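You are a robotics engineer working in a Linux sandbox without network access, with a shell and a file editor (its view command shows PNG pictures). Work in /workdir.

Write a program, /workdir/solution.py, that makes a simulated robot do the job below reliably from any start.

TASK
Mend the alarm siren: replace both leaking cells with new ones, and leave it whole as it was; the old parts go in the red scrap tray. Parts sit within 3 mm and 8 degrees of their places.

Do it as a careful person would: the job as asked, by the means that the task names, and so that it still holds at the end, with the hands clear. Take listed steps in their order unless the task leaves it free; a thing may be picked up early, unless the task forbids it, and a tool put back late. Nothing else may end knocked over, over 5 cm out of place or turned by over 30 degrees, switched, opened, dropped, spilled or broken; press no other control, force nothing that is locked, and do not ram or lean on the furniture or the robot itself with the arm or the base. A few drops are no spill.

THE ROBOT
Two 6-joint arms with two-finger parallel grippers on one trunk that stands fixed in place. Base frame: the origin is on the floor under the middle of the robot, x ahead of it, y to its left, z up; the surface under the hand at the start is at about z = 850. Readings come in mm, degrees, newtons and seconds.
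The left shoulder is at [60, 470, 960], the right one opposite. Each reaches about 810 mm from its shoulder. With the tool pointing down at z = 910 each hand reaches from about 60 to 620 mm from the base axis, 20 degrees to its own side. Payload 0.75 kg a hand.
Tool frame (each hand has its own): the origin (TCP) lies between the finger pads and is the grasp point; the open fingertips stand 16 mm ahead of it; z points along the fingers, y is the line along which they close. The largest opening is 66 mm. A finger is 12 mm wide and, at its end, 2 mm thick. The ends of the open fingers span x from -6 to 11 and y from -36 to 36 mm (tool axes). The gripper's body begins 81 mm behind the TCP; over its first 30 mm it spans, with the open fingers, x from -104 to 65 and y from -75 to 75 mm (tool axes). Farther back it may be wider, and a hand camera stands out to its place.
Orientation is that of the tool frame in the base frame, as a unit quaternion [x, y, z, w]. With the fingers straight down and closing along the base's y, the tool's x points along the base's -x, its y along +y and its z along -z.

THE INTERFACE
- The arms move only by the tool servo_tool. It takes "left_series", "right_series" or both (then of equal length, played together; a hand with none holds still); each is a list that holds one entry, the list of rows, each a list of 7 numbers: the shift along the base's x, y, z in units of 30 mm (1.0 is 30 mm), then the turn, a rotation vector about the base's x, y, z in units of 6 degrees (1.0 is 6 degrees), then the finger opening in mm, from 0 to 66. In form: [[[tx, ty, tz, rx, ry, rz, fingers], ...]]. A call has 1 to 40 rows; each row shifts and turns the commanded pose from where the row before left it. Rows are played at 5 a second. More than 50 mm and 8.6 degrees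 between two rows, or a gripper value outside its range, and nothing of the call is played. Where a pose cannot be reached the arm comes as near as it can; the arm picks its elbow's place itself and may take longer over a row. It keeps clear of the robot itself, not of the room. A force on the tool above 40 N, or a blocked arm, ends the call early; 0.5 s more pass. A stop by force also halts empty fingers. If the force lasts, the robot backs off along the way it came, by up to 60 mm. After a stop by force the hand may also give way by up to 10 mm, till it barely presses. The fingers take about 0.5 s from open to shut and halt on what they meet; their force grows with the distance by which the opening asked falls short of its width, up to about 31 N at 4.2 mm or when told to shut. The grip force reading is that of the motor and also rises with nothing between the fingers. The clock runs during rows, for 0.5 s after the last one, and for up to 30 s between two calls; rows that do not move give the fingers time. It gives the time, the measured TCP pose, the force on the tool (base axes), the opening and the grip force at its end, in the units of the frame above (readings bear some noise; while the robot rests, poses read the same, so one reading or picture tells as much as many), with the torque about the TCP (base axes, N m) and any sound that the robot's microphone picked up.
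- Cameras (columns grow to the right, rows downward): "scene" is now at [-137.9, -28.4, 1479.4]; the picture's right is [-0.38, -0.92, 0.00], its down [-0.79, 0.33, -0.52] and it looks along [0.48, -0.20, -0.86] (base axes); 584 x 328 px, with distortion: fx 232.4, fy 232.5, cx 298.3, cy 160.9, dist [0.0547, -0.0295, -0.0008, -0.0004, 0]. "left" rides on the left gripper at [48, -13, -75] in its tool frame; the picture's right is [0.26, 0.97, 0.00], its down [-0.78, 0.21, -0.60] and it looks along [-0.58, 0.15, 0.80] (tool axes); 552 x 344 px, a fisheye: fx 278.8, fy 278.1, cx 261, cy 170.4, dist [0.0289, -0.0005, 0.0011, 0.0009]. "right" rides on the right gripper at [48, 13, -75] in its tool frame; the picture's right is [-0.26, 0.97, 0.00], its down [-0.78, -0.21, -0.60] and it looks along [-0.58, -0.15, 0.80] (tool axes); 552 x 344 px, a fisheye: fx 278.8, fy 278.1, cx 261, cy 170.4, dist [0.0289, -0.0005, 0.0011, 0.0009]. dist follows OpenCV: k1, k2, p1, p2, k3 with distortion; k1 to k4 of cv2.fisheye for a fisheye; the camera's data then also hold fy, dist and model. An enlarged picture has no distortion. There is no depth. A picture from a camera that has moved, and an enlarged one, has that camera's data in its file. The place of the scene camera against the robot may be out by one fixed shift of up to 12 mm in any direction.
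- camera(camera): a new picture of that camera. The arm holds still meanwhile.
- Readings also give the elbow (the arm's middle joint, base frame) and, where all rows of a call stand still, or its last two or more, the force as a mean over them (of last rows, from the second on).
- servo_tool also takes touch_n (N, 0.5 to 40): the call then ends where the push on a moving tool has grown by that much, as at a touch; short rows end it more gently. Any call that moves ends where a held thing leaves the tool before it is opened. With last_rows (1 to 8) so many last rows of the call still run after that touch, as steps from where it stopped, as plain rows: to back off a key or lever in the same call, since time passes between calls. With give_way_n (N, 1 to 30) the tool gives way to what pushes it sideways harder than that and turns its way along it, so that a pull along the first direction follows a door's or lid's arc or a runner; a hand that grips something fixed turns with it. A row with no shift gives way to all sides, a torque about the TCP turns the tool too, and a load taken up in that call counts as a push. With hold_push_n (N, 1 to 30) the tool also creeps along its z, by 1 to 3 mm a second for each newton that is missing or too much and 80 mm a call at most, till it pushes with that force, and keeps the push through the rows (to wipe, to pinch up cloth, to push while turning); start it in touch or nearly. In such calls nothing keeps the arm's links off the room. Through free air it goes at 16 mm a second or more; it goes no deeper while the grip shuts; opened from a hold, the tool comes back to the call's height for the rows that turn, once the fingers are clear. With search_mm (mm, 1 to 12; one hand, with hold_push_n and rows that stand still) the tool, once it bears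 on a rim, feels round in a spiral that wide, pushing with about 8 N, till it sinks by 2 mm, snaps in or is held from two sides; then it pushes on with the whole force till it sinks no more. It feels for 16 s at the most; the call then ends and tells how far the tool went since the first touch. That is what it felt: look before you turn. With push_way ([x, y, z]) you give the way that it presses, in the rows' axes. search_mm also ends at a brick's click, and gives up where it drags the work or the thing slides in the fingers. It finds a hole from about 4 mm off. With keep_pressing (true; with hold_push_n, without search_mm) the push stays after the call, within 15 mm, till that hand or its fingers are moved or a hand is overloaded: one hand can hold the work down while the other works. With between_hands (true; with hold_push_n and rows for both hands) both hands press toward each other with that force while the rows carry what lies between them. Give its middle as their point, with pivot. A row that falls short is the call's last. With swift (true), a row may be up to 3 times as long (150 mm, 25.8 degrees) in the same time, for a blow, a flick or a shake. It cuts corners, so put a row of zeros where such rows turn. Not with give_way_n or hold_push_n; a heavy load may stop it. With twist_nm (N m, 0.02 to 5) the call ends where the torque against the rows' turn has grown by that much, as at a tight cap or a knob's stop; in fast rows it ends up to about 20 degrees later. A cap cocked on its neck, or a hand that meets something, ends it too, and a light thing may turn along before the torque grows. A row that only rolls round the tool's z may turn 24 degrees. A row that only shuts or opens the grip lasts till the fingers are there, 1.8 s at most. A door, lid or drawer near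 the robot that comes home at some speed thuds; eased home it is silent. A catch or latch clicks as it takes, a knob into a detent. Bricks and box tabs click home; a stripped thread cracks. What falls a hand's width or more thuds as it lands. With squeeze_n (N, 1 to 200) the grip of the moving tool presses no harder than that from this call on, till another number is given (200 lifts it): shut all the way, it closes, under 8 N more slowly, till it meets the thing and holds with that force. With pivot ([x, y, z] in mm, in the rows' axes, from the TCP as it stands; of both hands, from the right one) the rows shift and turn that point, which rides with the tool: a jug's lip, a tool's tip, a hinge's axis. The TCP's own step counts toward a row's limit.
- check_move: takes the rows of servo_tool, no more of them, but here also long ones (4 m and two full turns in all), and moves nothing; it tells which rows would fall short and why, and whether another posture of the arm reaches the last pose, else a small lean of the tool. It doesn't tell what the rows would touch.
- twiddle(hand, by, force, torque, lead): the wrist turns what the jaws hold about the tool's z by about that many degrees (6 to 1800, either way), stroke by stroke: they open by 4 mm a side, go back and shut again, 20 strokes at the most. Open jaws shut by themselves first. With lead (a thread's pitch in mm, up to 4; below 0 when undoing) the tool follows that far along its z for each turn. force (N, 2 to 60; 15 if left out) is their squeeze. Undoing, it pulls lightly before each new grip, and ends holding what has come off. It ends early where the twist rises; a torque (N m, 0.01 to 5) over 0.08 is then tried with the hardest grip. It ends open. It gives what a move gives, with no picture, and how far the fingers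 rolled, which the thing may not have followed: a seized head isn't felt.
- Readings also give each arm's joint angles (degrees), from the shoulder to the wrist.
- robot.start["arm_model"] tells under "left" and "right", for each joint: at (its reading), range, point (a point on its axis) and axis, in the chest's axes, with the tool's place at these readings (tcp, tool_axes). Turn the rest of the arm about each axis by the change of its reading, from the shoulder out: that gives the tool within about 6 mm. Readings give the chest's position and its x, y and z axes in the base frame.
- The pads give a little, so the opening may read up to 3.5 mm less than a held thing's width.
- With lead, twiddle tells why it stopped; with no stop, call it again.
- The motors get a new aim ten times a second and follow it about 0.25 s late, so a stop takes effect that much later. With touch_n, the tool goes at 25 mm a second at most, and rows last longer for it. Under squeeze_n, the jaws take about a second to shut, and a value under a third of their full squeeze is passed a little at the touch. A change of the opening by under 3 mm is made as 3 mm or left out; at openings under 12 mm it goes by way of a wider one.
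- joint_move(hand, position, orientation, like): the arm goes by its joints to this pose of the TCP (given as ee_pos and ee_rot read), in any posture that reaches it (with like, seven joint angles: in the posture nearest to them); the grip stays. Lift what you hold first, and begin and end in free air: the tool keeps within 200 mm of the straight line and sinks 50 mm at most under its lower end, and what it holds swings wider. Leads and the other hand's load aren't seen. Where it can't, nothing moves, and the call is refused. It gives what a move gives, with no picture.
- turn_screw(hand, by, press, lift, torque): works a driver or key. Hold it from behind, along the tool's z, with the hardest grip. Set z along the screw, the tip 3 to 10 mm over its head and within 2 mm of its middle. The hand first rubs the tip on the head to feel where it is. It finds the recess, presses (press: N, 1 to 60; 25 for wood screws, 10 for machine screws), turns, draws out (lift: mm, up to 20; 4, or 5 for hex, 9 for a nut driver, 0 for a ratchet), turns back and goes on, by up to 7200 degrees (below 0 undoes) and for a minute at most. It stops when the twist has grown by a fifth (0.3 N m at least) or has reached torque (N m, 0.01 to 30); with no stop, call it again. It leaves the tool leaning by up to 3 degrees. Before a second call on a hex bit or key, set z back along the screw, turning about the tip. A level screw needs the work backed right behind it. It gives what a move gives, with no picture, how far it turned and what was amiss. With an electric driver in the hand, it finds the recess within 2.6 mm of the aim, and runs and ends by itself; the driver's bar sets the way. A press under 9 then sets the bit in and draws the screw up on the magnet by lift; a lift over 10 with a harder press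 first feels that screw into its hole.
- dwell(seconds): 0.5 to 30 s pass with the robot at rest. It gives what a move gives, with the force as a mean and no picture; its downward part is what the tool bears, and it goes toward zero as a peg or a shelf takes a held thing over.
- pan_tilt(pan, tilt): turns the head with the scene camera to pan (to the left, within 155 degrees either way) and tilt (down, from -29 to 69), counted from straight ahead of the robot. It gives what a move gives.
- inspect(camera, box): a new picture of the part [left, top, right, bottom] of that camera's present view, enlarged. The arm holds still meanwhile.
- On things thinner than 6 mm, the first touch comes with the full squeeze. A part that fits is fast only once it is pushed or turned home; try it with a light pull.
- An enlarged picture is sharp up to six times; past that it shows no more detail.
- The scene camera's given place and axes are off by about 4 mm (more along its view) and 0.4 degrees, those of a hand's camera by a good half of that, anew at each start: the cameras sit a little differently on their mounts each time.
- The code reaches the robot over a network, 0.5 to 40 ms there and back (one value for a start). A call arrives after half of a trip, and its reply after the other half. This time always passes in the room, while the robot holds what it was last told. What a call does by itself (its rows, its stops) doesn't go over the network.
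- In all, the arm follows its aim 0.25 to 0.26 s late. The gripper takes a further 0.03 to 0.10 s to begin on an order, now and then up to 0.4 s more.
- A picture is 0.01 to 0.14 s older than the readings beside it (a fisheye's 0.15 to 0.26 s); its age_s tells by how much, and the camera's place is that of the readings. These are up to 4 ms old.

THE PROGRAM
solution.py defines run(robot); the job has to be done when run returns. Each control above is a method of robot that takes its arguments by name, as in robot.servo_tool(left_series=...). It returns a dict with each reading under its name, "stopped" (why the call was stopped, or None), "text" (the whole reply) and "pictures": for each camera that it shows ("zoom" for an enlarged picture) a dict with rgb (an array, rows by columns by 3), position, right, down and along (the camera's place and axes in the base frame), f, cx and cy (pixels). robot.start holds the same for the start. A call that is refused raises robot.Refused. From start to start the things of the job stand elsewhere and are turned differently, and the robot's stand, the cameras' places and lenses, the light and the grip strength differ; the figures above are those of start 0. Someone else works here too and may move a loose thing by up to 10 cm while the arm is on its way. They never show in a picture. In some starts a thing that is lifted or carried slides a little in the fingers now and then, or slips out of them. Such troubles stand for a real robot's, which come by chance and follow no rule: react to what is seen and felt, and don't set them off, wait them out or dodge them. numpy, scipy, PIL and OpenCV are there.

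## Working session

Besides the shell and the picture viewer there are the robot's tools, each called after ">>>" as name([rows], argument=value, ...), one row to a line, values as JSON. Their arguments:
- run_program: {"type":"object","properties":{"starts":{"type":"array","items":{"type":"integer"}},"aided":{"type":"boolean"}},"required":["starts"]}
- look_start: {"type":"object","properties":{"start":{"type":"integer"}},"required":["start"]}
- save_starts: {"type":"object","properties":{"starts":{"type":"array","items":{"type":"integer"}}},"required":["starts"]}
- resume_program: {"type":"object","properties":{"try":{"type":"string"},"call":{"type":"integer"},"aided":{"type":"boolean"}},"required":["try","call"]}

Start 0 reads:
time: 0.0
left_ee_pos: [274.1, 94.5, 1067.0]
left_ee_rot: [0.002, 1.0, 0.009, -0.006]
left_wrist_force: [0.2, 0.2, 0.1]
left_ft_torque: [0.02, 0.0, 0.02]
left_finger_gap: 66.0
left_grip_force: 0.3
left_joint angles: [60.3, 15.6, 0.0, 67.9, 0.2, 97.7, 60.0]
left_elbow: [128.9, 350.0, 1232.9]
right_ee_pos: [337.8, -247.4, 1108.2]
right_ee_rot: [-0.001, 1.0, -0.007, -0.008]
right_wrist_force: [0.2, 0.2, -0.4]
right_ft_torque: [0.01, -0.03, 0.0]
right_finger_gap: 66.0
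right_grip_force: 0.1
right_joint angles: [38.7, 0.9, 0.0, 79.8, 0.0, 100.6, 38.6]
right_elbow: [110.0, -430.1, 1259.0]
chest position: [-0.1, 0.1, 959.9]
chest axes: [[1.0, -0.0002, 0.0], [0.0002, 1.0, 0.0], [0.0, 0.0, 1.0]]
head pan, tilt: [-22.3, 59.0]
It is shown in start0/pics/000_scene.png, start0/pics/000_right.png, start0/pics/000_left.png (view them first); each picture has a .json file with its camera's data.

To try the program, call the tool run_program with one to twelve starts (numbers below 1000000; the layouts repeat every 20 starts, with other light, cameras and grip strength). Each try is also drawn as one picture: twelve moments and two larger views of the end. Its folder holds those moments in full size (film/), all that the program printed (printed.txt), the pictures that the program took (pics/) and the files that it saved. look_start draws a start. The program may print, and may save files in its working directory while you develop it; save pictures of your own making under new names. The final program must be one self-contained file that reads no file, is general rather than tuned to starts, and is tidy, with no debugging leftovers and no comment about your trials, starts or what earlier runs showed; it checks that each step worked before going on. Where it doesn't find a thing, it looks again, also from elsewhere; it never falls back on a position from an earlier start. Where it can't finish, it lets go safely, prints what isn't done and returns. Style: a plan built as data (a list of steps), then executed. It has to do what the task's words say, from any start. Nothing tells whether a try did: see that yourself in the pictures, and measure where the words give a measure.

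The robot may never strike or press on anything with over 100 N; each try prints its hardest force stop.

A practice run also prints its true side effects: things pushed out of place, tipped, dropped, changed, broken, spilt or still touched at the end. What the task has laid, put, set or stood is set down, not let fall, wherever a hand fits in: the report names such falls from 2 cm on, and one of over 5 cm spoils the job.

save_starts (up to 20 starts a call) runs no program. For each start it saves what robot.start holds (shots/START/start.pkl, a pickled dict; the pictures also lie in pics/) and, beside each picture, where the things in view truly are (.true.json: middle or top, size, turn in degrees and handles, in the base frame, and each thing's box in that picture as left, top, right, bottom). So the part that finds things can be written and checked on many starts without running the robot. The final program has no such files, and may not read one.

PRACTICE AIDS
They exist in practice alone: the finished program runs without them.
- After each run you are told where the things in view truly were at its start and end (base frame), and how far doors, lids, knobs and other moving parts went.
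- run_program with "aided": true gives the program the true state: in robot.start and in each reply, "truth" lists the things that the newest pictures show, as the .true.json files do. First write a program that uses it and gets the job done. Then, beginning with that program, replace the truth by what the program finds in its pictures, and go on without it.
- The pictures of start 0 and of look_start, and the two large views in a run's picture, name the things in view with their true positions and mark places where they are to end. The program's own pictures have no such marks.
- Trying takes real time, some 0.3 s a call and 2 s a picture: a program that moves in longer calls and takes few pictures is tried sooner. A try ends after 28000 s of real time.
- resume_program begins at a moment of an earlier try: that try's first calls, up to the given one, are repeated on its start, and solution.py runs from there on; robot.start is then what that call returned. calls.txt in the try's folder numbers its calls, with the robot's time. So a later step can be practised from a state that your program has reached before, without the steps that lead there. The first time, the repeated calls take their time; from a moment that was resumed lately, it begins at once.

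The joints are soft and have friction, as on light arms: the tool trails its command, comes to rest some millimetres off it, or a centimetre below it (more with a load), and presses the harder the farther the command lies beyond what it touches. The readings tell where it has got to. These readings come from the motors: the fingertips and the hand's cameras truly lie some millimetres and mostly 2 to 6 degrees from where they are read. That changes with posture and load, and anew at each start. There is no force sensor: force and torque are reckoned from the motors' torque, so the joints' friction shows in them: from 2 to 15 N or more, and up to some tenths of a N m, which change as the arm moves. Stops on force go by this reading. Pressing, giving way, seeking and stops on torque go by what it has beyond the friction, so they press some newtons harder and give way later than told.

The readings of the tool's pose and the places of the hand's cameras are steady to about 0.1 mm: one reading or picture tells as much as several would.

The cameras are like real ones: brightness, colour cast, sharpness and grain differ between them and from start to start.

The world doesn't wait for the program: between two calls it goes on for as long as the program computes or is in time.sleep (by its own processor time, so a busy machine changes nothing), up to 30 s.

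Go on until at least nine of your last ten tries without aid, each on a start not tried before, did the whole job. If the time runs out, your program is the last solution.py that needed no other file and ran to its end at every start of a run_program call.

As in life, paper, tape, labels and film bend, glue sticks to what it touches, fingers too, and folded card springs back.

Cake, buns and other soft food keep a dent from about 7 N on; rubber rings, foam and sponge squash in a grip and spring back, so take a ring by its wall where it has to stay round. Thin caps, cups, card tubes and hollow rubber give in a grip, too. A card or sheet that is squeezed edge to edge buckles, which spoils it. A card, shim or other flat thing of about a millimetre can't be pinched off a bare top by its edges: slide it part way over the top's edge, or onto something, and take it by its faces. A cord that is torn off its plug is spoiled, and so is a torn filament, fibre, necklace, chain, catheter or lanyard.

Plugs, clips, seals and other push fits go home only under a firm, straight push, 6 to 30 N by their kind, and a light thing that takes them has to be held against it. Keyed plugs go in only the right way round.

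```bash
cd /workdir; ls -laR . | head -50; cat start0/pics/*.json; nproc; free -g; python3 -c "import cv2, scipy, numpy; print(cv2.__version__, scipy.__version__, numpy.__version__)"; pip list 2>/dev/null
```

```text
.:
total 16
drwxr-xr-x  4 agent agent 4096 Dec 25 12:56 .
drwxr-xr-x 22 root  root  4096 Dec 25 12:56 ..
drwxr-xr-x  2 agent agent 4096 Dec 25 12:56 pics
drwxr-xr-x  3 agent agent 4096 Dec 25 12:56 start0

./pics:
total 8
drwxr-xr-x 2 agent agent 4096 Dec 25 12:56 .
drwxr-xr-x 4 agent agent 4096 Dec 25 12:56 ..

./start0:
total 12
drwxr-xr-x 3 agent agent 4096 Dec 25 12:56 .
drwxr-xr-x 4 agent agent 4096 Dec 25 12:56 ..
drwxr-xr-x 2 agent agent 4096 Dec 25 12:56 pics

./start0/pics:
total 784
drwxr-xr-x 2 agent agent   4096 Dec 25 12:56 .
drwxr-xr-x 3 agent agent   4096 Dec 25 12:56 ..
-rw-r--r-- 1 agent agent    270 Jan  1  1970 000_left.json
-rw-r--r-- 1 agent agent 248520 Jan  1  1970 000_left.png
-rw-r--r-- 1 agent agent    273 Jan  1  1970 000_right.json
-rw-r--r-- 1 agent agent 271800 Jan  1  1970 000_right.png
-rw-r--r-- 1 agent agent    277 Jan  1  1970 000_scene.json
-rw-r--r-- 1 agent agent 256654 Jan  1  1970 000_scene.png
{"position": [227.4, 80.6, 1142.2], "right": [-0.2516, 0.9676, 0.0193], "down": [0.784, 0.1921, 0.5903], "along": [0.5675, 0.1637, -0.8069], "f": 278.8, "cx": 261.0, "cy": 170.4, "fy": 278.1, "dist": [0.0289, -0.0005, 0.0011, 0.0009], "model": "fisheye", "age_s": 0.234}{"position": [292.7, -234.9, 1184.7], "right": [0.2551, 0.9667, -0.017], "down": [0.7854, -0.1969, 0.5869], "along": [0.564, -0.1631, -0.8095], "f": 278.8, "cx": 261.0, "cy": 170.4, "fy": 278.1, "dist": [0.0289, -0.0005, 0.0011, 0.0009], "model": "fisheye", "age_s": 0.238}{"position": [-137.9, -28.4, 1479.4], "right": [-0.3803, -0.9248, 0.0], "down": [-0.7924, 0.3259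, -0.5157], "along": [0.477, -0.1961, -0.8568], "f": 232.4, "cx": 298.3, "cy": 160.9, "fy": 232.5, "dist": [0.0547, -0.0295, -0.0008, -0.0004, 0], "model": "radial", "age_s": 0.038}2
               total        used        free      shared  buff/cache   available
Mem:               3           0           3           0           0           3
Swap:              0           0           0
4.12.0 1.16.1 2.3.5
```

View /workdir/start0/pics/000_scene.png

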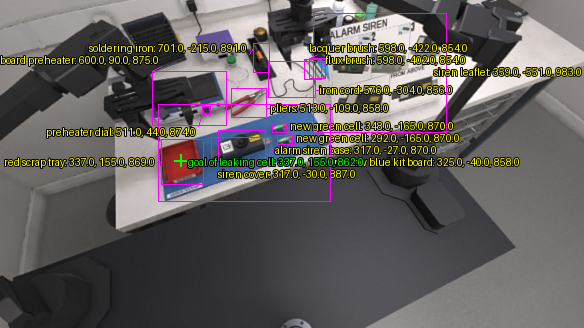

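View /workdir/start0/pics/000_right.png

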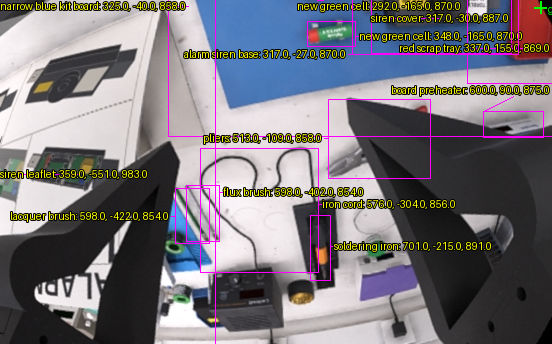

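View /workdir/start0/pics/000_left.png

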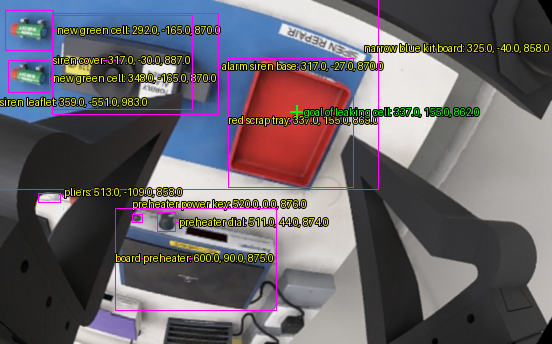

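>>> save_starts(starts=[0,1,2,3,4,5,6,7,8,9,10,11,12,13,14,15,16,17,18,19])

```text
shots/0: start.pkl, pics/000_scene.true.json, pics/000_right.true.json, pics/000_left.true.json
shots/1: start.pkl, pics/000_scene.true.json, pics/000_right.true.json, pics/000_left.true.json
shots/2: start.pkl, pics/000_scene.true.json, pics/000_right.true.json, pics/000_left.true.json
shots/3: start.pkl, pics/000_scene.true.json, pics/000_right.true.json, pics/000_left.true.json
shots/4: start.pkl, pics/000_scene.true.json, pics/000_right.true.json, pics/000_left.true.json
shots/5: start.pkl, pics/000_scene.true.json, pics/000_right.true.json, pics/000_left.true.json
shots/6: start.pkl, pics/000_scene.true.json, pics/000_right.true.json, pics/000_left.true.json
shots/7: start.pkl, pics/000_scene.true.json, pics/000_right.true.json, pics/000_left.true.json
shots/8: start.pkl, pics/000_scene.true.json, pics/000_right.true.json, pics/000_left.true.json
shots/9: start.pkl, pics/000_scene.true.json, pics/000_right.true.json, pics/000_left.true.json
shots/10: start.pkl, pics/000_scene.true.json, pics/000_right.true.json, pics/000_left.true.json
shots/11: start.pkl, pics/000_scene.true.json, pics/000_right.true.json, pics/000_left.true.json
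shots/12: start.pkl, pics/000_scene.true.json, pics/000_right.true.json, pics/000_left.true.json
shots/13: start.pkl, pics/000_scene.true.json, pics/000_right.true.json, pics/000_left.true.json
shots/14: start.pkl, pics/000_scene.true.json, pics/000_right.true.json, pics/000_left.true.json
shots/15: start.pkl, pics/000_scene.true.json, pics/000_right.true.json, pics/000_left.true.json
shots/16: start.pkl, pics/000_scene.true.json, pics/000_right.true.json, pics/000_left.true.json
shots/17: start.pkl, pics/000_scene.true.json, pics/000_right.true.json, pics/000_left.true.json
shots/18: start.pkl, pics/000_scene.true.json, pics/000_right.true.json, pics/000_left.true.json
shots/19: start.pkl, pics/000_scene.true.json, pics/000_right.true.json, pics/000_left.true.json
```

```bash
cd /workdir; ls -R shots/0; cat shots/0/pics/000_scene.true.json; echo; python3 -c "
import pickle
s=pickle.load(open('shots/0/start.pkl','rb'))
for k,v in s.items():
    if k=='pictures':
        for c,p in v.items(): print(c,{a:(b if a!='rgb' else b.shape) for a,b in p.items()})
    else: print(k,':',v)
"
```

```text
shots/0:
pics
start.pkl

shots/0/pics:
000_left.json
000_left.png
000_left.true.json
000_right.json
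000_right.png
000_right.true.json
000_scene.json
000_scene.png
000_scene.true.json
{"time_s": 0.0, "things": [{"name": "new green cell", "centre": [292.0, -165.0, 870.0], "size": [50.0, 14.0, 14.0], "yaw": -90.0, "tilt": 9, "foot_top_z": [862.0, 878.0], "box": [277, 135, 292, 144]}, {"name": "new green cell", "centre": [348.0, -165.0, 870.0], "size": [50.0, 14.0, 14.0], "yaw": -90.0, "tilt": 9, "foot_top_z": [862.0, 878.0], "box": [272, 123, 286, 132]}, {"name": "siren cover", "centre": [317.0, -30.0, 887.0], "size": [130.0, 58.0, 34.0], "yaw": -90.0, "tilt": 0, "foot_top_z": [870.0, 904.0], "box": [218, 130, 265, 160]}, {"name": "red scrap tray", "top": [337.0, 155.0, 862.0], "size": [90.0, 120.0], "yaw": -90.0}, {"name": "red scrap tray", "centre": [337.0, 155.0, 869.0], "size": [100.0, 130.0, 22.0], "yaw": -90.0, "tilt": 0, "foot_top_z": [858.0, 880.0], "box": [161, 139, 203, 184]}, {"name": "alarm siren base", "centre": [317.0, -27.0, 870.0], "size": [184.0, 58.0, 24.0], "yaw": -90.0, "tilt": 0, "foot_top_z": [858.0, 882.0], "box": [211, 137, 271, 163]}, {"name": "narrow blue kit board", "centre": [325.0, -40.0, 858.0], "size": [520.0, 190.0, 17.0], "yaw": -90.0, "tilt": 0, "foot_top_z": [850.0, 867.0], "box": [158, 104, 330, 201]}, {"name": "preheater dial", "centre": [511.0, 44.0, 874.0], "handles": [[510.0, 44.0, 874.0]], "moves": "turns", "axis": [1.0, 0.0, 0.0], "pivot": [520.0, 44.0, 874.0], "now": 0.0, "shut_open": [0.0, 240.0], "box": [202, 106, 210, 114]}, {"name": "preheater power key", "centre": [520.0, 0.0, 876.0], "handles": [[519.0, 0.0, 876.0]], "moves": "slides", "axis": [1.0, 0.0, 0.0], "now": -0.0, "shut_open": [0.0, 2.0]}, {"name": "pliers", "centre": [513.0, -109.0, 858.0], "size": [173.0, 40.0, 16.0], "yaw": -70.0, "tilt": 1, "foot_top_z": [848.0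, 867.0], "handles": [[506.0, -68.0, 857.0]], "box": [231, 88, 266, 117]}, {"name": "iron cord", "centre": [576.0, -304.0, 856.0], "corners": [[756.0, -343.0, 878.0], [505.0, -214.0, 853.0], [509.0, -367.0, 852.0], [756.0, -343.0, 878.0]], "top_z": 891.0, "box": [268, 61, 315, 97]}, {"name": "siren leaflet", "centre": [359.0, -551.0, 983.0], "size": [420.0, 193.0, 265.0], "yaw": -92.0, "tilt": 0, "foot_top_z": [850.0, 1115.0], "box": [313, 13, 446, 132]}, {"name": "board preheater", "centre": [600.0, 90.0, 875.0], "size": [230.0, 160.0, 50.0], "yaw": -90.0, "tilt": 0, "foot_top_z": [850.0, 900.0], "box": [152, 71, 226, 125]}, {"name": "flux brush", "centre": [598.0, -402.0, 854.0], "size": [136.0, 8.0, 7.0], "yaw": 2.0, "tilt": 11, "foot_top_z": [849.0, 858.0], "box": [304, 59, 321, 79]}, {"name": "lacquer brush", "centre": [598.0, -422.0, 854.0], "size": [136.0, 8.0, 7.0], "yaw": 2.0, "tilt": 11, "foot_top_z": [849.0, 858.0], "box": [309, 58, 325, 78]}, {"name": "soldering iron", "centre": [701.0, -215.0, 891.0], "size": [21.0, 198.0, 21.0], "yaw": -90.0, "tilt": 0, "foot_top_z": [881.0, 902.0], "box": [253, 43, 269, 72]}]}
stopped : None
text : time: 0.0
left_ee_pos: [274.1, 94.5, 1067.0]
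left_ee_rot: [0.002, 1.0, 0.009, -0.006]
left_wrist_force: [0.2, 0.2, 0.1]
left_ft_torque: [0.02, 0.0, 0.02]
left_finger_gap: 66.0
left_grip_force: 0.3
left_joint angles: [60.3, 15.6, 0.0, 67.9, 0.2, 97.7, 60.0]
left_elbow: [128.9, 350.0, 1232.9]
right_ee_pos: [337.8, -247.4, 1108.2]
right_ee_rot: [-0.001, 1.0, -0.007, -0.008]
right_wrist_force: [0.2, 0.2, -0.4]
right_ft_torque: [0.01, -0.03, 0.0]
right_finger_gap: 66.0
right_grip_force: 0.1
right_joint angles: [38.7, 0.9, 0.0, 79.8, 0.0, 100.6, 38.6]
right_elbow: [110.0, -430.1, 1259.0]
chest position: [-0.1, 0.1, 959.9]
chest axes: [[1.0, -0.0002, 0.0], [0.0002, 1.0, 0.0], [0.0, 0.0, 1.0]]
head pan, tilt: [-22.3, 59.0]
time : 0.0
left_ee_pos : [274.1, 94.5, 1067.0]
left_ee_rot : [0.002, 1.0, 0.009, -0.006]
left_wrist_force : [0.2, 0.2, 0.1]
left_ft_torque : [0.02, 0.0, 0.02]
left_finger_gap : 66.0
left_grip_force : 0.3
left_joint angles : [60.3, 15.6, 0.0, 67.9, 0.2, 97.7, 60.0]
left_elbow : [128.9, 350.0, 1232.9]
right_ee_pos : [337.8, -247.4, 1108.2]
right_ee_rot : [-0.001, 1.0, -0.007, -0.008]
right_wrist_force : [0.2, 0.2, -0.4]
right_ft_torque : [0.01, -0.03, 0.0]
right_finger_gap : 66.0
right_grip_force : 0.1
right_joint angles : [38.7, 0.9, 0.0, 79.8, 0.0, 100.6, 38.6]
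right_elbow : [110.0, -430.1, 1259.0]
chest position : [-0.1, 0.1, 959.9]
chest axes : [[1.0, -0.0002, 0.0], [0.0002, 1.0, 0.0], [0.0, 0.0, 1.0]]
head pan, tilt : [-22.3, 59.0]
scene {'position': array([-137.9,  -28.4, 1479.4]), 'right': array([-0.3803, -0.9248,  0.    ]), 'down': array([-0.7924,  0.3259, -0.5157]), 'along': array([ 0.477 , -0.1961, -0.8568]), 'f': 232.4, 'cx': 298.3, 'cy': 160.9, 'fy': 232.5, 'dist': array([ 0.0547, -0.0295, -0.0008, -0.0004,  0.    ]), 'model': 'radial', 'age_s': 0.038, 'rgb': (328, 584, 3)}
right {'position': array([ 292.7, -234.9, 1184.7]), 'right': array([ 0.2551,  0.9667, -0.017 ]), 'down': array([ 0.7854, -0.1969,  0.5869]), 'along': array([ 0.564 , -0.1631, -0.8095]), 'f': 278.8, 'cx': 261.0, 'cy': 170.4, 'fy': 278.1, 'dist': array([ 0.0289, -0.0005,  0.0011,  0.0009]), 'model': 'fisheye', 'age_s': 0.238, 'rgb': (344, 552, 3)}
left {'position': array([ 227.4,   80.6, 1142.2]), 'right': array([-0.2516,  0.9676,  0.0193]), 'down': array([0.784 , 0.1921, 0.5903]), 'along': array([ 0.5675,  0.1637, -0.8069]), 'f': 278.8, 'cx': 261.0, 'cy': 170.4, 'fy': 278.1, 'dist': array([ 0.0289, -0.0005,  0.0011,  0.0009]), 'model': 'fisheye', 'age_s': 0.234, 'rgb': (344, 552, 3)}
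arm_model : {'left': {'at': [60.26, 15.64, 0.0, 67.87, 0.17, 97.69, 60.03], 'range': [[-175.0, 175.0], [-104.0, 70.0], [0.0, 0.0], [2.0, 178.0], [-175.0, 175.0], [-105.0, 126.0], [-175.0, 175.0]], 'point': [[60.0, 470.0, -48.1], [60.0, 470.0, 0.0], [60.0, 470.0, 0.0], [128.6, 350.0, 272.8], [227.1, 177.4, 295.4], [276.4, 91.1, 306.7], [275.1, 92.9, 202.0]], 'axis': [[0.0, 0.0, -1.0], [0.8683, 0.496, 0.0], [0.0, 0.0, 0.0], [0.8683, 0.496, 0.0], [-0.4929, 0.8628, -0.1129], [0.8685, 0.4957, -0.0029], [0.013, -0.0169, 0.9998]], 'slides': [False, False, False, False, False, False, False], 'tcp': [273.9, 94.5, 107.0], 'tool_axes': [[-0.9999, 0.0036, 0.0123], [0.0038, 0.9999, 0.0168], [-0.0122, 0.0169, -0.9998]]}, 'right': {'at': [38.72, 0.87, 0.0, 79.76, -0.01, 100.59, 38.58], 'range': [[-175.0, 175.0], [-104.0, 70.0], [0.0, 0.0], [2.0, 178.0], [-175.0, 175.0], [-105.0, 126.0], [-175.0, 175.0]], 'point': [[60.0, -470.0, -48.0], [60.0, -470.0, 0.0], [60.0, -470.0, 0.0], [110.0, -429.9, 299.1], [264.0, -306.5, 331.6], [341.0, -244.7, 347.9], [339.2, -246.2, 243.2]], 'axis': [[0.0, 0.0, 1.0], [-0.6255, 0.7802, 0.0], [0.0, 0.0, 0.0], [-0.6255, 0.7802, 0.0], [0.7698, 0.6172, 0.1628], [-0.6255, 0.7802, -0.0001], [-0.0166, -0.0135, -0.9998]], 'slides': [False, False, False, False, False, False, False], 'tcp': [337.7, -247.4, 148.2], 'tool_axes': [[-0.9999, -0.0015, 0.0158], [-0.0018, 0.9999, -0.0134], [-0.0158, -0.0134, -0.9998]]}}
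```

```bash
cd /workdir; python3 -c "
import json,pickle
for i in range(20):
    T={}
    for c in ['scene','left','right']:
        for t in json.load(open(f'shots/{i}/pics/000_{c}.true.json'))['things']:
            if 'centre' in t and 'yaw' in t: T[(t['name'],tuple(t['centre']))]=t
    s=pickle.load(open(f'shots/{i}/start.pkl','rb'))
    print('--',i,s['left_ee_pos'],s['right_ee_pos'],s['head pan, tilt'],s['chest position'])
    for k,t in sorted(T.items()):
        if any(w in k[0] for w in ['cell','siren','tray','kit']): print('   ',t['name'],t['centre'],t['size'],t['yaw'],t['tilt'])
    print('   others',[k[0] for k in T if not any(w in k[0] for w in ['cell','siren','tray','kit'])])
"
python3 -c "
import pickle,numpy as np,cv2
ims=[pickle.load(open(f'/workdir/shots/{i}/start.pkl','rb'))['pictures']['scene']['rgb'] for i in range(20)]
print([i.shape for i in ims])
ims=[cv2.resize(i,(584,328)) for i in ims]
m=np.vstack([np.hstack(ims[r*3:r*3+3]) for r in range(4)])
cv2.imwrite('/tmp/m.png',m[:,:,::-1])
"
```

```text
-- 0 [274.1, 94.5, 1067.0] [337.8, -247.4, 1108.2] [-22.3, 59.0] [-0.1, 0.1, 959.9]
    alarm siren base [317.0, -27.0, 870.0] [184.0, 58.0, 24.0] -90.0 0
    narrow blue kit board [325.0, -40.0, 858.0] [520.0, 190.0, 17.0] -90.0 0
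    new green cell [292.0, -165.0, 870.0] [50.0, 14.0, 14.0] -90.0 9
    new green cell [348.0, -165.0, 870.0] [50.0, 14.0, 14.0] -90.0 9
    red scrap tray [337.0, 155.0, 869.0] [100.0, 130.0, 22.0] -90.0 0
    siren cover [317.0, -30.0, 887.0] [130.0, 58.0, 34.0] -90.0 0
    siren leaflet [359.0, -551.0, 983.0] [420.0, 193.0, 265.0] -92.0 0
   others ['pliers', 'board preheater', 'flux brush', 'lacquer brush', 'soldering iron']
-- 1 [272.7, 95.9, 1066.8] [276.4, -84.1, 1066.1] [10.8, 58.7] [-0.1, 0.2, 960.0]
    alarm siren base [367.0, 23.0, 870.0] [184.0, 58.0, 24.0] -90.0 0
    narrow blue kit board [375.0, 10.0, 858.0] [520.0, 190.0, 17.0] -90.0 0
    new green cell [342.0, -115.0, 870.0] [50.0, 14.0, 14.0] -90.0 9
    new green cell [398.0, -115.0, 870.0] [50.0, 14.0, 14.0] -90.0 9
    red scrap tray [387.0, 205.0, 869.0] [100.0, 130.0, 22.0] -90.0 0
    siren cover [367.0, 20.0, 887.0] [130.0, 58.0, 34.0] -90.0 0
   others ['pliers', 'board preheater']
-- 2 [284.1, 57.7, 1066.1] [305.6, -179.0, 1121.5] [-21.2, 49.5] [-0.1, -0.1, 960.0]
    alarm siren base [317.0, -27.0, 870.0] [184.0, 58.0, 24.0] -90.0 0
    narrow blue kit board [325.0, -40.0, 858.0] [520.0, 190.0, 17.0] -90.0 0
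    new green cell [292.0, -165.0, 870.0] [50.0, 14.0, 14.0] -90.0 9
    new green cell [348.0, -165.0, 870.0] [50.0, 14.0, 14.0] -90.0 9
    red scrap tray [337.0, 155.0, 869.0] [100.0, 130.0, 22.0] -90.0 0
    siren cover [317.0, -30.0, 887.0] [130.0, 58.0, 34.0] -90.0 0
   others ['pliers', 'board preheater', 'soldering iron', 'flux brush']
-- 3 [288.0, 20.8, 1065.4] [379.7, -299.7, 1068.2] [7.1, 43.8] [0.0, -0.0, 959.9]
    alarm siren base [317.0, -77.0, 870.0] [184.0, 58.0, 24.0] -90.0 0
    narrow blue kit board [325.0, -90.0, 858.0] [520.0, 190.0, 17.0] -90.0 0
    new green cell [292.0, -215.0, 870.0] [50.0, 14.0, 14.0] -90.0 9
    new green cell [348.0, -215.0, 870.0] [50.0, 14.0, 14.0] -90.0 9
    red scrap tray [337.0, 105.0, 869.0] [100.0, 130.0, 22.0] -90.0 0
    siren cover [317.0, -80.0, 887.0] [130.0, 58.0, 34.0] -90.0 0
    siren leaflet [325.0, -623.0, 983.0] [420.0, 193.0, 265.0] -90.0 0
   others ['pliers', 'flux brush', 'lacquer brush', 'soldering iron', 'board preheater']
-- 4 [288.0, 26.1, 1066.0] [275.3, -223.3, 1156.2] [7.0, 48.2] [0.0, -0.0, 959.9]
    alarm siren base [367.0, -77.0, 870.0] [184.0, 58.0, 24.0] -90.0 0
    narrow blue kit board [375.0, -90.0, 858.0] [520.0, 190.0, 17.0] -90.0 0
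    new green cell [342.0, -215.0, 870.0] [50.0, 14.0, 14.0] -90.0 9
    new green cell [398.0, -215.0, 870.0] [50.0, 14.0, 14.0] -90.0 9
    red scrap tray [387.0, 105.0, 869.0] [100.0, 130.0, 22.0] -90.0 0
    siren cover [367.0, -80.0, 887.0] [130.0, 58.0, 34.0] -90.0 0
   others ['pliers', 'board preheater']
-- 5 [283.9, 54.3, 1065.8] [281.6, -215.7, 1152.0] [3.5, 52.0] [-0.1, -0.1, 960.1]
    alarm siren base [317.0, -77.0, 870.0] [184.0, 58.0, 24.0] -90.0 0
    narrow blue kit board [325.0, -90.0, 858.0] [520.0, 190.0, 17.0] -90.0 0
    new green cell [292.0, -215.0, 870.0] [50.0, 14.0, 14.0] -90.0 9
    new green cell [348.0, -215.0, 870.0] [50.0, 14.0, 14.0] -90.0 9
    red scrap tray [337.0, 105.0, 869.0] [100.0, 130.0, 22.0] -90.0 0
    siren cover [317.0, -80.0, 887.0] [130.0, 58.0, 34.0] -90.0 0
   others ['pliers', 'board preheater']
-- 6 [271.6, 101.1, 1066.9] [352.5, -224.8, 1068.0] [16.6, 45.7] [-0.1, 0.0, 960.0]
    alarm siren base [317.0, -27.0, 870.0] [184.0, 58.0, 24.0] -90.0 0
    narrow blue kit board [325.0, -40.0, 858.0] [520.0, 190.0, 17.0] -90.0 0
    new green cell [292.0, -165.0, 870.0] [50.0, 14.0, 14.0] -90.0 9
    new green cell [348.0, -165.0, 870.0] [50.0, 14.0, 14.0] -90.0 9
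    red scrap tray [337.0, 155.0, 869.0] [100.0, 130.0, 22.0] -90.0 0
    siren cover [317.0, -30.0, 887.0] [130.0, 58.0, 34.0] -90.0 0
    siren leaflet [350.0, -532.0, 983.0] [420.0, 193.0, 265.0] -93.0 0
   others ['pliers', 'flux brush', 'soldering iron', 'lacquer brush', 'board preheater']
-- 7 [279.3, 75.0, 1066.8] [292.7, -199.4, 1105.8] [-23.9, 59.8] [-0.2, -0.0, 960.0]
    alarm siren base [317.0, -27.0, 870.0] [184.0, 58.0, 24.0] -90.0 0
    narrow blue kit board [325.0, -40.0, 858.0] [520.0, 190.0, 17.0] -90.0 0
    new green cell [292.0, -165.0, 870.0] [50.0, 14.0, 14.0] -90.0 9
    new green cell [348.0, -165.0, 870.0] [50.0, 14.0, 14.0] -90.0 9
    red scrap tray [337.0, 155.0, 869.0] [100.0, 130.0, 22.0] -90.0 0
    siren cover [317.0, -30.0, 887.0] [130.0, 58.0, 34.0] -90.0 0
    siren leaflet [339.0, -554.0, 983.0] [420.0, 193.0, 265.0] -92.0 0
   others ['pliers', 'board preheater', 'soldering iron', 'flux brush']
-- 8 [283.1, 57.8, 1066.5] [421.3, -405.5, 1068.2] [-16.5, 64.4] [0.1, 0.1, 959.9]
    alarm siren base [317.0, -77.0, 870.0] [184.0, 58.0, 24.0] -90.0 0
    narrow blue kit board [325.0, -90.0, 858.0] [520.0, 190.0, 17.0] -90.0 0
    new green cell [292.0, -215.0, 870.0] [50.0, 14.0, 14.0] -90.0 9
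    new green cell [348.0, -215.0, 870.0] [50.0, 14.0, 14.0] -90.0 9
    red scrap tray [337.0, 105.0, 869.0] [100.0, 130.0, 22.0] -90.0 0
    siren cover [317.0, -80.0, 887.0] [130.0, 58.0, 34.0] -90.0 0
    siren leaflet [345.0, -653.0, 983.0] [420.0, 193.0, 265.0] -81.0 0
   others ['flux brush', 'lacquer brush', 'small solder reel', 'pliers', 'soldering iron']
-- 9 [289.1, 12.7, 1065.0] [341.0, -306.3, 1068.7] [-20.1, 51.3] [-0.1, -0.1, 960.0]
    alarm siren base [417.0, -127.0, 870.0] [184.0, 58.0, 24.0] -90.0 0
    narrow blue kit board [425.0, -140.0, 858.0] [520.0, 190.0, 17.0] -90.0 0
    new green cell [392.0, -265.0, 870.0] [50.0, 14.0, 14.0] -90.0 9
    new green cell [448.0, -265.0, 870.0] [50.0, 14.0, 14.0] -90.0 9
    red scrap tray [437.0, 55.0, 869.0] [100.0, 130.0, 22.0] -90.0 0
    siren cover [417.0, -130.0, 887.0] [130.0, 58.0, 34.0] -90.0 0
    siren leaflet [447.0, -710.0, 983.0] [420.0, 193.0, 265.0] -91.0 0
   others ['pliers']
-- 10 [280.9, 70.6, 1086.6] [317.0, -156.0, 1067.2] [10.7, 47.3] [0.0, -0.0, 959.9]
    alarm siren base [317.0, -27.0, 870.0] [184.0, 58.0, 24.0] -90.0 0
    narrow blue kit board [325.0, -40.0, 858.0] [520.0, 190.0, 17.0] -90.0 0
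    new green cell [292.0, -165.0, 870.0] [50.0, 14.0, 14.0] -90.0 9
    new green cell [348.0, -165.0, 870.0] [50.0, 14.0, 14.0] -90.0 9
    red scrap tray [337.0, 155.0, 869.0] [100.0, 130.0, 22.0] -90.0 0
    siren cover [317.0, -30.0, 887.0] [130.0, 58.0, 34.0] -90.0 0
   others ['pliers', 'board preheater', 'soldering iron', 'glass dish', 'flux brush', 'lacquer brush']
-- 11 [274.4, 92.0, 1066.7] [302.8, -182.5, 1068.3] [-6.8, 56.6] [-0.2, -0.0, 960.0]
    alarm siren base [317.0, -27.0, 870.0] [184.0, 58.0, 24.0] -90.0 0
    narrow blue kit board [325.0, -40.0, 858.0] [520.0, 190.0, 17.0] -90.0 0
    new green cell [292.0, -165.0, 870.0] [50.0, 14.0, 14.0] -90.0 9
    new green cell [348.0, -165.0, 870.0] [50.0, 14.0, 14.0] -90.0 9
    red scrap tray [337.0, 155.0, 869.0] [100.0, 130.0, 22.0] -90.0 0
    siren cover [317.0, -30.0, 887.0] [130.0, 58.0, 34.0] -90.0 0
    siren leaflet [365.0, -587.0, 983.0] [420.0, 193.0, 265.0] -93.0 0
   others ['pliers', 'board preheater', 'soldering iron', 'flux brush', 'lacquer brush']
-- 12 [285.6, 48.0, 1088.5] [344.4, -236.8, 1067.5] [-23.1, 51.9] [0.2, 0.0, 960.2]
    alarm siren base [317.0, -77.0, 870.0] [184.0, 58.0, 24.0] -90.0 0
    narrow blue kit board [325.0, -90.0, 858.0] [520.0, 190.0, 17.0] -90.0 0
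    new green cell [292.0, -215.0, 870.0] [50.0, 14.0, 14.0] -90.0 9
    new green cell [348.0, -215.0, 870.0] [50.0, 14.0, 14.0] -90.0 9
    red scrap tray [337.0, 105.0, 869.0] [100.0, 130.0, 22.0] -90.0 0
    siren cover [317.0, -80.0, 887.0] [130.0, 58.0, 34.0] -90.0 0
    siren leaflet [336.0, -614.0, 983.0] [420.0, 193.0, 265.0] -93.0 0
   others ['pliers', 'soldering iron', 'board preheater', 'glass dish', 'flux brush']
-- 13 [303.1, 182.8, 1067.5] [277.8, -79.6, 1066.8] [0.4, 43.4] [-0.0, -0.1, 960.1]
    alarm siren base [317.0, 73.0, 870.0] [184.0, 58.0, 24.0] -90.0 0
    narrow blue kit board [325.0, 60.0, 858.0] [520.0, 190.0, 17.0] -90.0 0
    new green cell [292.0, -65.0, 870.0] [50.0, 14.0, 14.0] -90.0 9
    new green cell [348.0, -65.0, 870.0] [50.0, 14.0, 14.0] -90.0 9
    red scrap tray [337.0, 255.0, 869.0] [100.0, 130.0, 22.0] -90.0 0
    siren cover [317.0, 70.0, 887.0] [130.0, 58.0, 34.0] -90.0 0
    siren leaflet [340.0, -475.0, 983.0] [420.0, 193.0, 265.0] -92.0 0
   others ['pliers', 'board preheater', 'soldering iron', 'flux brush']
-- 14 [307.5, 175.5, 1067.2] [285.8, -38.1, 1065.9] [30.1, 63.9] [-0.0, -0.0, 960.1]
    alarm siren base [317.0, 73.0, 870.0] [184.0, 58.0, 24.0] -90.0 0
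    narrow blue kit board [325.0, 60.0, 858.0] [520.0, 190.0, 17.0] -90.0 0
    new green cell [292.0, -65.0, 870.0] [50.0, 14.0, 14.0] -90.0 9
    new green cell [348.0, -65.0, 870.0] [50.0, 14.0, 14.0] -90.0 9
    red scrap tray [337.0, 255.0, 869.0] [100.0, 130.0, 22.0] -90.0 0
    siren cover [317.0, 70.0, 887.0] [130.0, 58.0, 34.0] -90.0 0
   others ['pliers', 'board preheater', 'soldering iron', 'glass dish']
-- 15 [274.9, 91.9, 1066.7] [310.3, -170.0, 1067.4] [13.3, 60.5] [0.1, 0.3, 960.3]
    alarm siren base [317.0, -27.0, 870.0] [184.0, 58.0, 24.0] -90.0 0
    narrow blue kit board [325.0, -40.0, 858.0] [520.0, 190.0, 17.0] -90.0 0
    new green cell [292.0, -165.0, 870.0] [50.0, 14.0, 14.0] -90.0 9
    new green cell [348.0, -165.0, 870.0] [50.0, 14.0, 14.0] -90.0 9
    red scrap tray [337.0, 155.0, 869.0] [100.0, 130.0, 22.0] -90.0 0
    siren cover [317.0, -30.0, 887.0] [130.0, 58.0, 34.0] -90.0 0
   others ['pliers', 'board preheater', 'soldering iron', 'glass dish', 'flux brush', 'lacquer brush']
-- 16 [272.6, 98.4, 1066.6] [312.9, -165.3, 1066.8] [1.2, 56.2] [0.0, 0.1, 960.2]
    alarm siren base [317.0, -27.0, 870.0] [184.0, 58.0, 24.0] -90.0 0
    narrow blue kit board [325.0, -40.0, 858.0] [520.0, 190.0, 17.0] -90.0 0
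    new green cell [292.0, -165.0, 870.0] [50.0, 14.0, 14.0] -90.0 9
    new green cell [348.0, -165.0, 870.0] [50.0, 14.0, 14.0] -90.0 9
    red scrap tray [337.0, 155.0, 869.0] [100.0, 130.0, 22.0] -90.0 0
    siren cover [317.0, -30.0, 887.0] [130.0, 58.0, 34.0] -90.0 0
   others ['pliers', 'board preheater', 'soldering iron', 'glass dish', 'flux brush', 'lacquer brush']
-- 17 [313.2, 165.6, 1067.8] [281.0, -64.0, 1066.5] [31.5, 63.7] [0.0, 0.1, 959.9]
    alarm siren base [317.0, 73.0, 870.0] [184.0, 58.0, 24.0] -90.0 0
    narrow blue kit board [325.0, 60.0, 858.0] [520.0, 190.0, 17.0] -90.0 0
    new green cell [292.0, -65.0, 870.0] [50.0, 14.0, 14.0] -90.0 9
    new green cell [348.0, -65.0, 870.0] [50.0, 14.0, 14.0] -90.0 9
    red scrap tray [337.0, 255.0, 869.0] [100.0, 130.0, 22.0] -90.0 0
    siren cover [317.0, 70.0, 887.0] [130.0, 58.0, 34.0] -90.0 0
   others ['pliers', 'board preheater', 'soldering iron', 'glass dish']
-- 18 [288.5, 16.0, 1065.3] [346.7, -233.8, 1068.3] [-5.7, 39.5] [-0.0, -0.1, 959.9]
    alarm siren base [367.0, -77.0, 870.0] [184.0, 58.0, 24.0] -90.0 0
    narrow blue kit board [375.0, -90.0, 858.0] [520.0, 190.0, 17.0] -90.0 0
    new green cell [342.0, -215.0, 870.0] [50.0, 14.0, 14.0] -90.0 9
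    new green cell [398.0, -215.0, 870.0] [50.0, 14.0, 14.0] -90.0 9
    red scrap tray [387.0, 105.0, 869.0] [100.0, 130.0, 22.0] -90.0 0
    siren cover [367.0, -80.0, 887.0] [130.0, 58.0, 34.0] -90.0 0
    siren leaflet [411.0, -578.0, 983.0] [420.0, 193.0, 265.0] -91.0 0
   others ['pliers', 'board preheater', 'soldering iron', 'flux brush', 'lacquer brush']
-- 19 [279.0, 78.1, 1107.5] [304.3, -180.7, 1068.0] [13.5, 65.9] [0.2, 0.1, 959.9]
    alarm siren base [317.0, -27.0, 870.0] [184.0, 58.0, 24.0] -90.0 0
    narrow blue kit board [325.0, -40.0, 858.0] [520.0, 190.0, 17.0] -90.0 0
    new green cell [292.0, -165.0, 870.0] [50.0, 14.0, 14.0] -90.0 9
    new green cell [348.0, -165.0, 870.0] [50.0, 14.0, 14.0] -90.0 9
    red scrap tray [337.0, 155.0, 869.0] [100.0, 130.0, 22.0] -90.0 0
    siren cover [317.0, -30.0, 887.0] [130.0, 58.0, 34.0] -90.0 0
    siren leaflet [355.0, -539.0, 983.0] [420.0, 193.0, 265.0] -96.0 0
   others ['pliers', 'board preheater', 'soldering iron', 'flux brush', 'glass dish']
[(328, 584, 3), (328, 584, 3), (328, 584, 3), (328, 584, 3), (328, 584, 3), (328, 584, 3), (328, 584, 3), (328, 584, 3), (328, 584, 3), (328, 584, 3), (328, 584, 3), (328, 584, 3), (328, 584, 3), (328, 584, 3), (328, 584, 3), (328, 584, 3), (328, 584, 3), (328, 584, 3), (328, 584, 3), (328, 584, 3)]
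```

View /tmp/m.png

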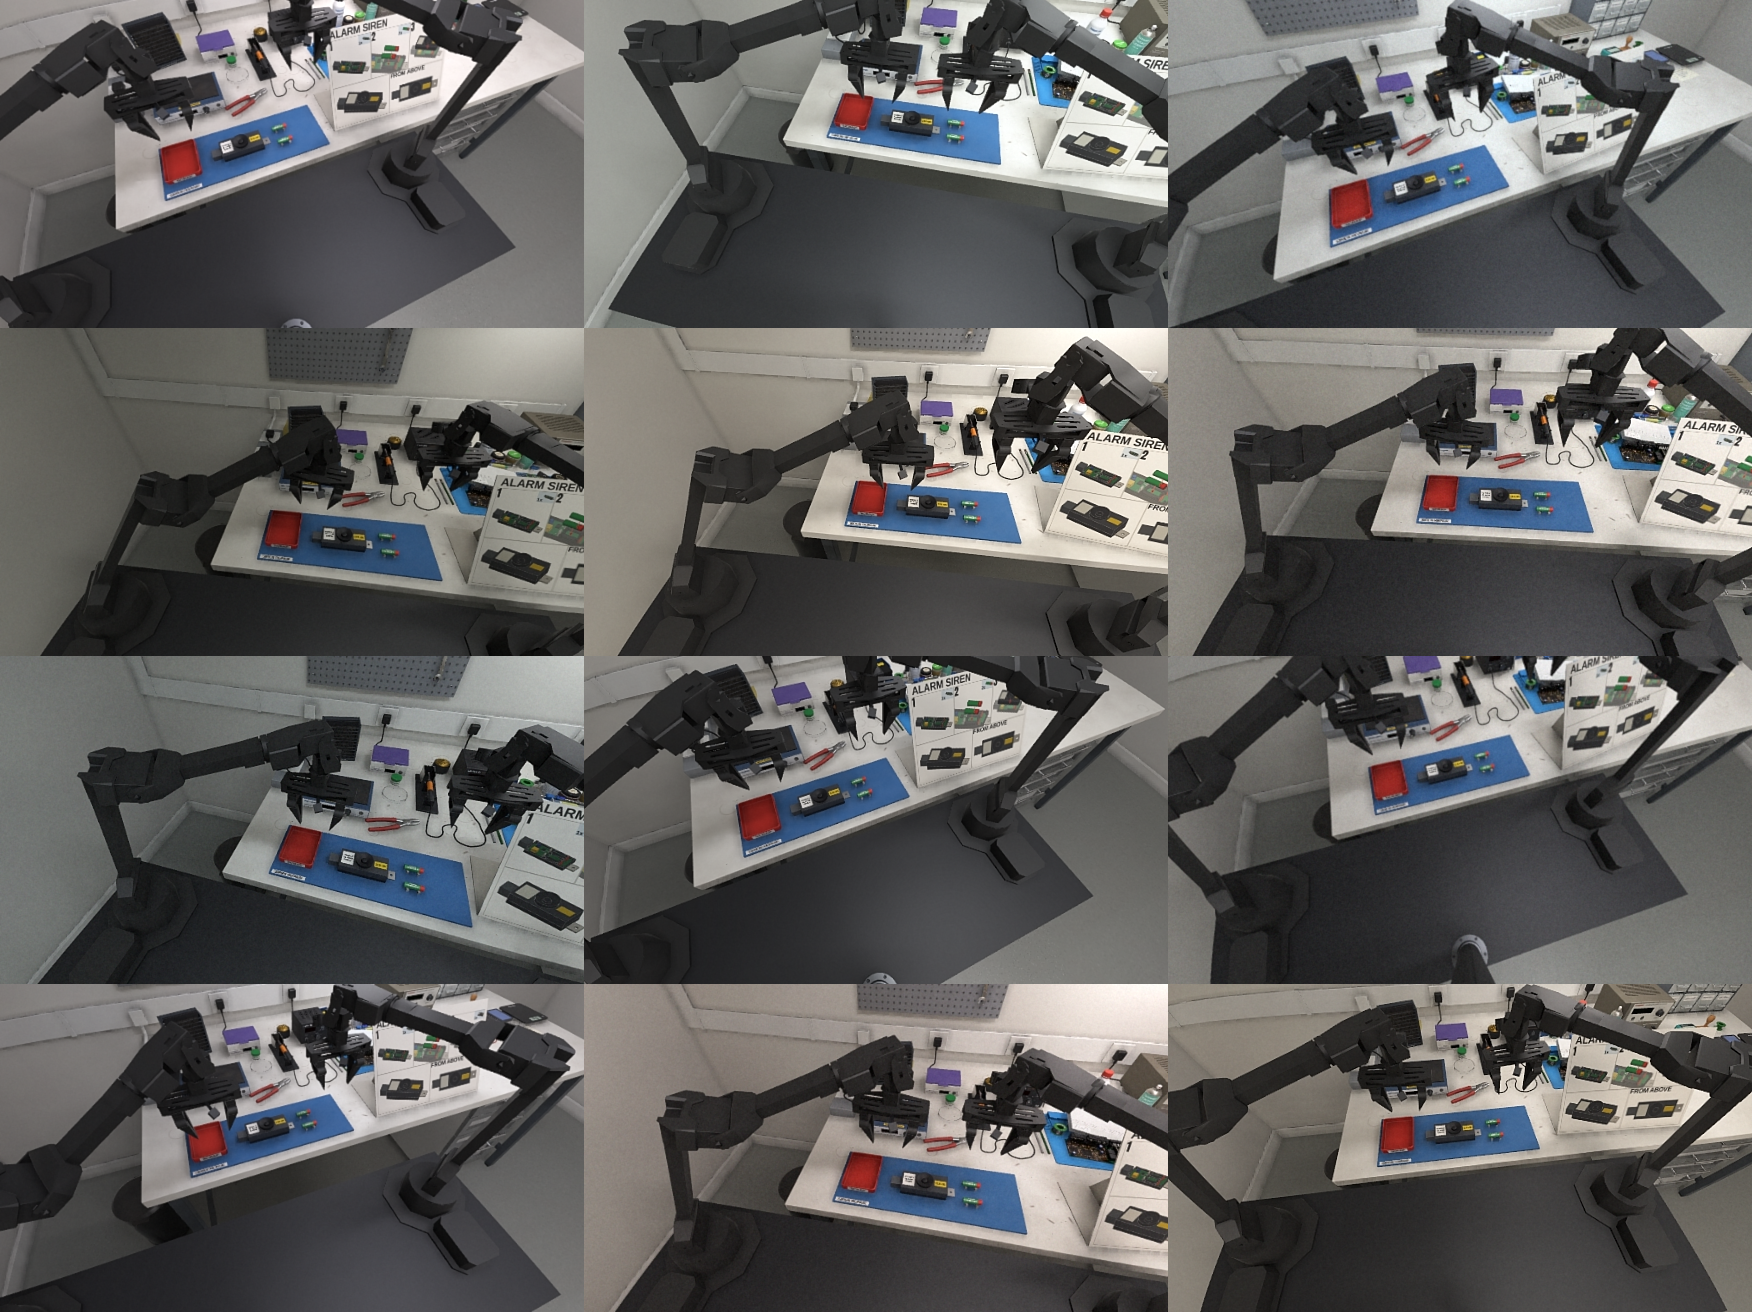

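```bash
cd /workdir; cat > solution.py <<'E'
import numpy as np
def run(robot):
    r=robot.inspect(camera="scene", box=[320,10,450,135])
    print(r['text']); print({k:(v if k!='rgb' else v.shape) for k,v in r['pictures']['zoom'].items()})
    r=robot.inspect(camera="scene", box=[325,20,390,80])
    r=robot.inspect(camera="scene", box=[380,10,450,70])
    r=robot.inspect(camera="scene", box=[325,70,390,130])
    r=robot.inspect(camera="scene", box=[380,60,450,120])
    r=robot.inspect(camera="scene", box=[205,115,300,170])
    print(r['text']); print({k:(v if k!='rgb' else v.shape) for k,v in r['pictures']['zoom'].items()})
    r=robot.inspect(camera="left", box=[0,0,230,130])
    print(r['text']); print({k:(v if k!='rgb' else v.shape) for k,v in r['pictures']['zoom'].items()})
    print(robot.start.get('truth'))
    print([m for m in dir(robot) if not m.startswith('_')])
E
```

```text
(no output)
```

>>> run_program(starts=[0], aided=true)

```text
start 0: the program ran to its end; ended at 0 s after 7 calls; force stops 0; side effects: none; picture: runs/002_start0/film.png
truly, at the start (base frame, mm): new green cell middle [292.0, -165.0, 870.0], turned -90.0 degrees; new green cell middle [348.0, -165.0, 870.0], turned -90.0 degrees; siren cover middle [317.0, -30.0, 887.0], turned -90.0 degrees; red scrap tray top [337.0, 155.0, 862.0], turned -90.0 degrees; red scrap tray middle [337.0, 155.0, 869.0], turned -90.0 degrees; alarm siren base middle [317.0, -27.0, 870.0], turned -90.0 degrees; narrow blue kit board middle [325.0, -40.0, 858.0], turned -90.0 degrees; preheater dial middle [511.0, 44.0, 874.0], turned to 0.0 degrees (shut 0.0, open 240.0); preheater power key middle [520.0, 0.0, 876.0], slid to -0.0 (shut 0.0, open 2.0); pliers middle [513.0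, -109.0, 858.0], turned -70.0 degrees; iron cord middle [576.0, -304.0, 856.0]; siren leaflet middle [359.0, -551.0, 983.0], turned -92.0 degrees; board preheater middle [600.0, 90.0, 875.0], turned -90.0 degrees; flux brush middle [598.0, -402.0, 854.0], turned 2.0 degrees; lacquer brush middle [598.0, -422.0, 854.0], turned 2.0 degrees; soldering iron middle [701.0, -215.0, 891.0], turned -90.0 degrees
truly, at the end (base frame, mm): new green cell middle [292.0, -165.0, 870.0], turned -90.0 degrees; new green cell middle [348.0, -165.0, 870.0], turned -90.0 degrees; siren cover middle [317.0, -30.0, 887.0], turned -90.0 degrees; red scrap tray top [337.0, 155.0, 862.0], turned -90.0 degrees; red scrap tray middle [337.0, 155.0, 869.0], turned -90.0 degrees; alarm siren base middle [317.0, -27.0, 870.0], turned -90.0 degrees; narrow blue kit board middle [325.0, -40.0, 858.0], turned -90.0 degrees; preheater dial middle [511.0, 44.0, 874.0], turned to 0.0 degrees (shut 0.0, open 240.0); preheater power key middle [520.0, 0.0, 876.0], slid to -0.0 (shut 0.0, open 2.0); pliers middle [513.0, -109.0, 858.0], turned -70.0 degrees; iron cord middle [576.0, -304.0, 856.0]; siren leaflet middle [359.0, -551.0, 983.0], turned -92.0 degrees; board preheater middle [600.0, 90.0, 875.0], turned -90.0 degrees; flux brush middle [598.0, -402.0, 854.0], turned 2.0 degrees; lacquer brush middle [598.0, -422.0, 854.0], turned 2.0 degrees; soldering iron middle [701.0, -215.0, 891.0], turned -90.0 degrees
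truly, parts that move: preheater dial turns from 0 (shut) to 240 (open) degrees: 0 at the start, 0 to 0 on the way, 0 at the end; preheater power key slides from 0 (shut) to 2 (open) mm: -0 at the start, -0 to -0 on the way, -0 at the end
, 'age_s': 0.214, 'rgb': (552, 552, 3)}
[{'name': 'new green cell', 'centre': [292.0, -165.0, 870.0], 'size': [50.0, 14.0, 14.0], 'yaw': -90.0, 'tilt': 9, 'foot_top_z': [862.0, 878.0]}, {'name': 'new green cell', 'centre': [348.0, -165.0, 870.0], 'size': [50.0, 14.0, 14.0], 'yaw': -90.0, 'tilt': 9, 'foot_top_z': [862.0, 878.0]}, {'name': 'siren cover', 'centre': [317.0, -30.0, 887.0], 'size': [130.0, 58.0, 34.0], 'yaw': -90.0, 'tilt': 0, 'foot_top_z': [870.0, 904.0]}, {'name': 'red scrap tray', 'top': [337.0, 155.0, 862.0], 'size': [90.0, 120.0], 'yaw': -90.0}, {'name': 'red scrap tray', 'centre': [337.0, 155.0, 869.0], 'size': [100.0, 130.0, 22.0], 'yaw': -90.0, 'tilt': 0, 'foot_top_z': [858.0, 880.0]}, {'name': 'alarm siren base', 'centre': [317.0, -27.0, 870.0], 'size': [184.0, 58.0, 24.0], 'yaw': -90.0, 'tilt': 0, 'foot_top_z': [858.0, 882.0]}, {'name': 'narrow blue kit board', 'centre': [325.0, -40.0, 858.0], 'size': [520.0, 190.0, 17.0], 'yaw': -90.0, 'tilt': 0, 'foot_top_z': [850.0, 867.0]}, {'name': 'preheater dial', 'centre': [511.0, 44.0, 874.0], 'handles': [[510.0, 44.0, 874.0]], 'moves': 'turns', 'axis': [1.0, 0.0, 0.0], 'pivot': [520.0, 44.0, 874.0], 'now': 0.0, 'shut_open': [0.0, 240.0]}, {'name': 'preheater power key', 'centre': [520.0, 0.0, 876.0], 'handles': [[519.0, 0.0, 876.0]], 'moves': 'slides', 'axis': [1.0, 0.0, 0.0], 'now': -0.0, 'shut_open': [0.0, 2.0]}, {'name': 'pliers', 'centre': [513.0, -109.0, 858.0], 'size': [173.0, 40.0, 16.0], 'yaw': -70.0, 'tilt': 1, 'foot_top_z': [848.0, 867.0], 'handles': [[506.0, -68.0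, 857.0]]}, {'name': 'iron cord', 'centre': [576.0, -304.0, 856.0], 'corners': [[756.0, -343.0, 878.0], [505.0, -214.0, 853.0], [509.0, -367.0, 852.0], [756.0, -343.0, 878.0]], 'top_z': 891.0}, {'name': 'siren leaflet', 'centre': [359.0, -551.0, 983.0], 'size': [420.0, 193.0, 265.0], 'yaw': -92.0, 'tilt': 0, 'foot_top_z': [850.0, 1115.0]}, {'name': 'board preheater', 'centre': [600.0, 90.0, 875.0], 'size': [230.0, 160.0, 50.0], 'yaw': -90.0, 'tilt': 0, 'foot_top_z': [850.0, 900.0]}, {'name': 'flux brush', 'centre': [598.0, -402.0, 854.0], 'size': [136.0, 8.0, 7.0], 'yaw': 2.0, 'tilt': 11, 'foot_top_z': [849.0, 858.0]}, {'name': 'lacquer brush', 'centre': [598.0, -422.0, 854.0], 'size': [136.0, 8.0, 7.0], 'yaw': 2.0, 'tilt': 11, 'foot_top_z': [849.0, 858.0]}, {'name': 'soldering iron', 'centre': [701.0, -215.0, 891.0], 'size': [21.0, 198.0, 21.0], 'yaw': -90.0, 'tilt': 0, 'foot_top_z': [881.0, 902.0]}]
['Refused', 'start']
```

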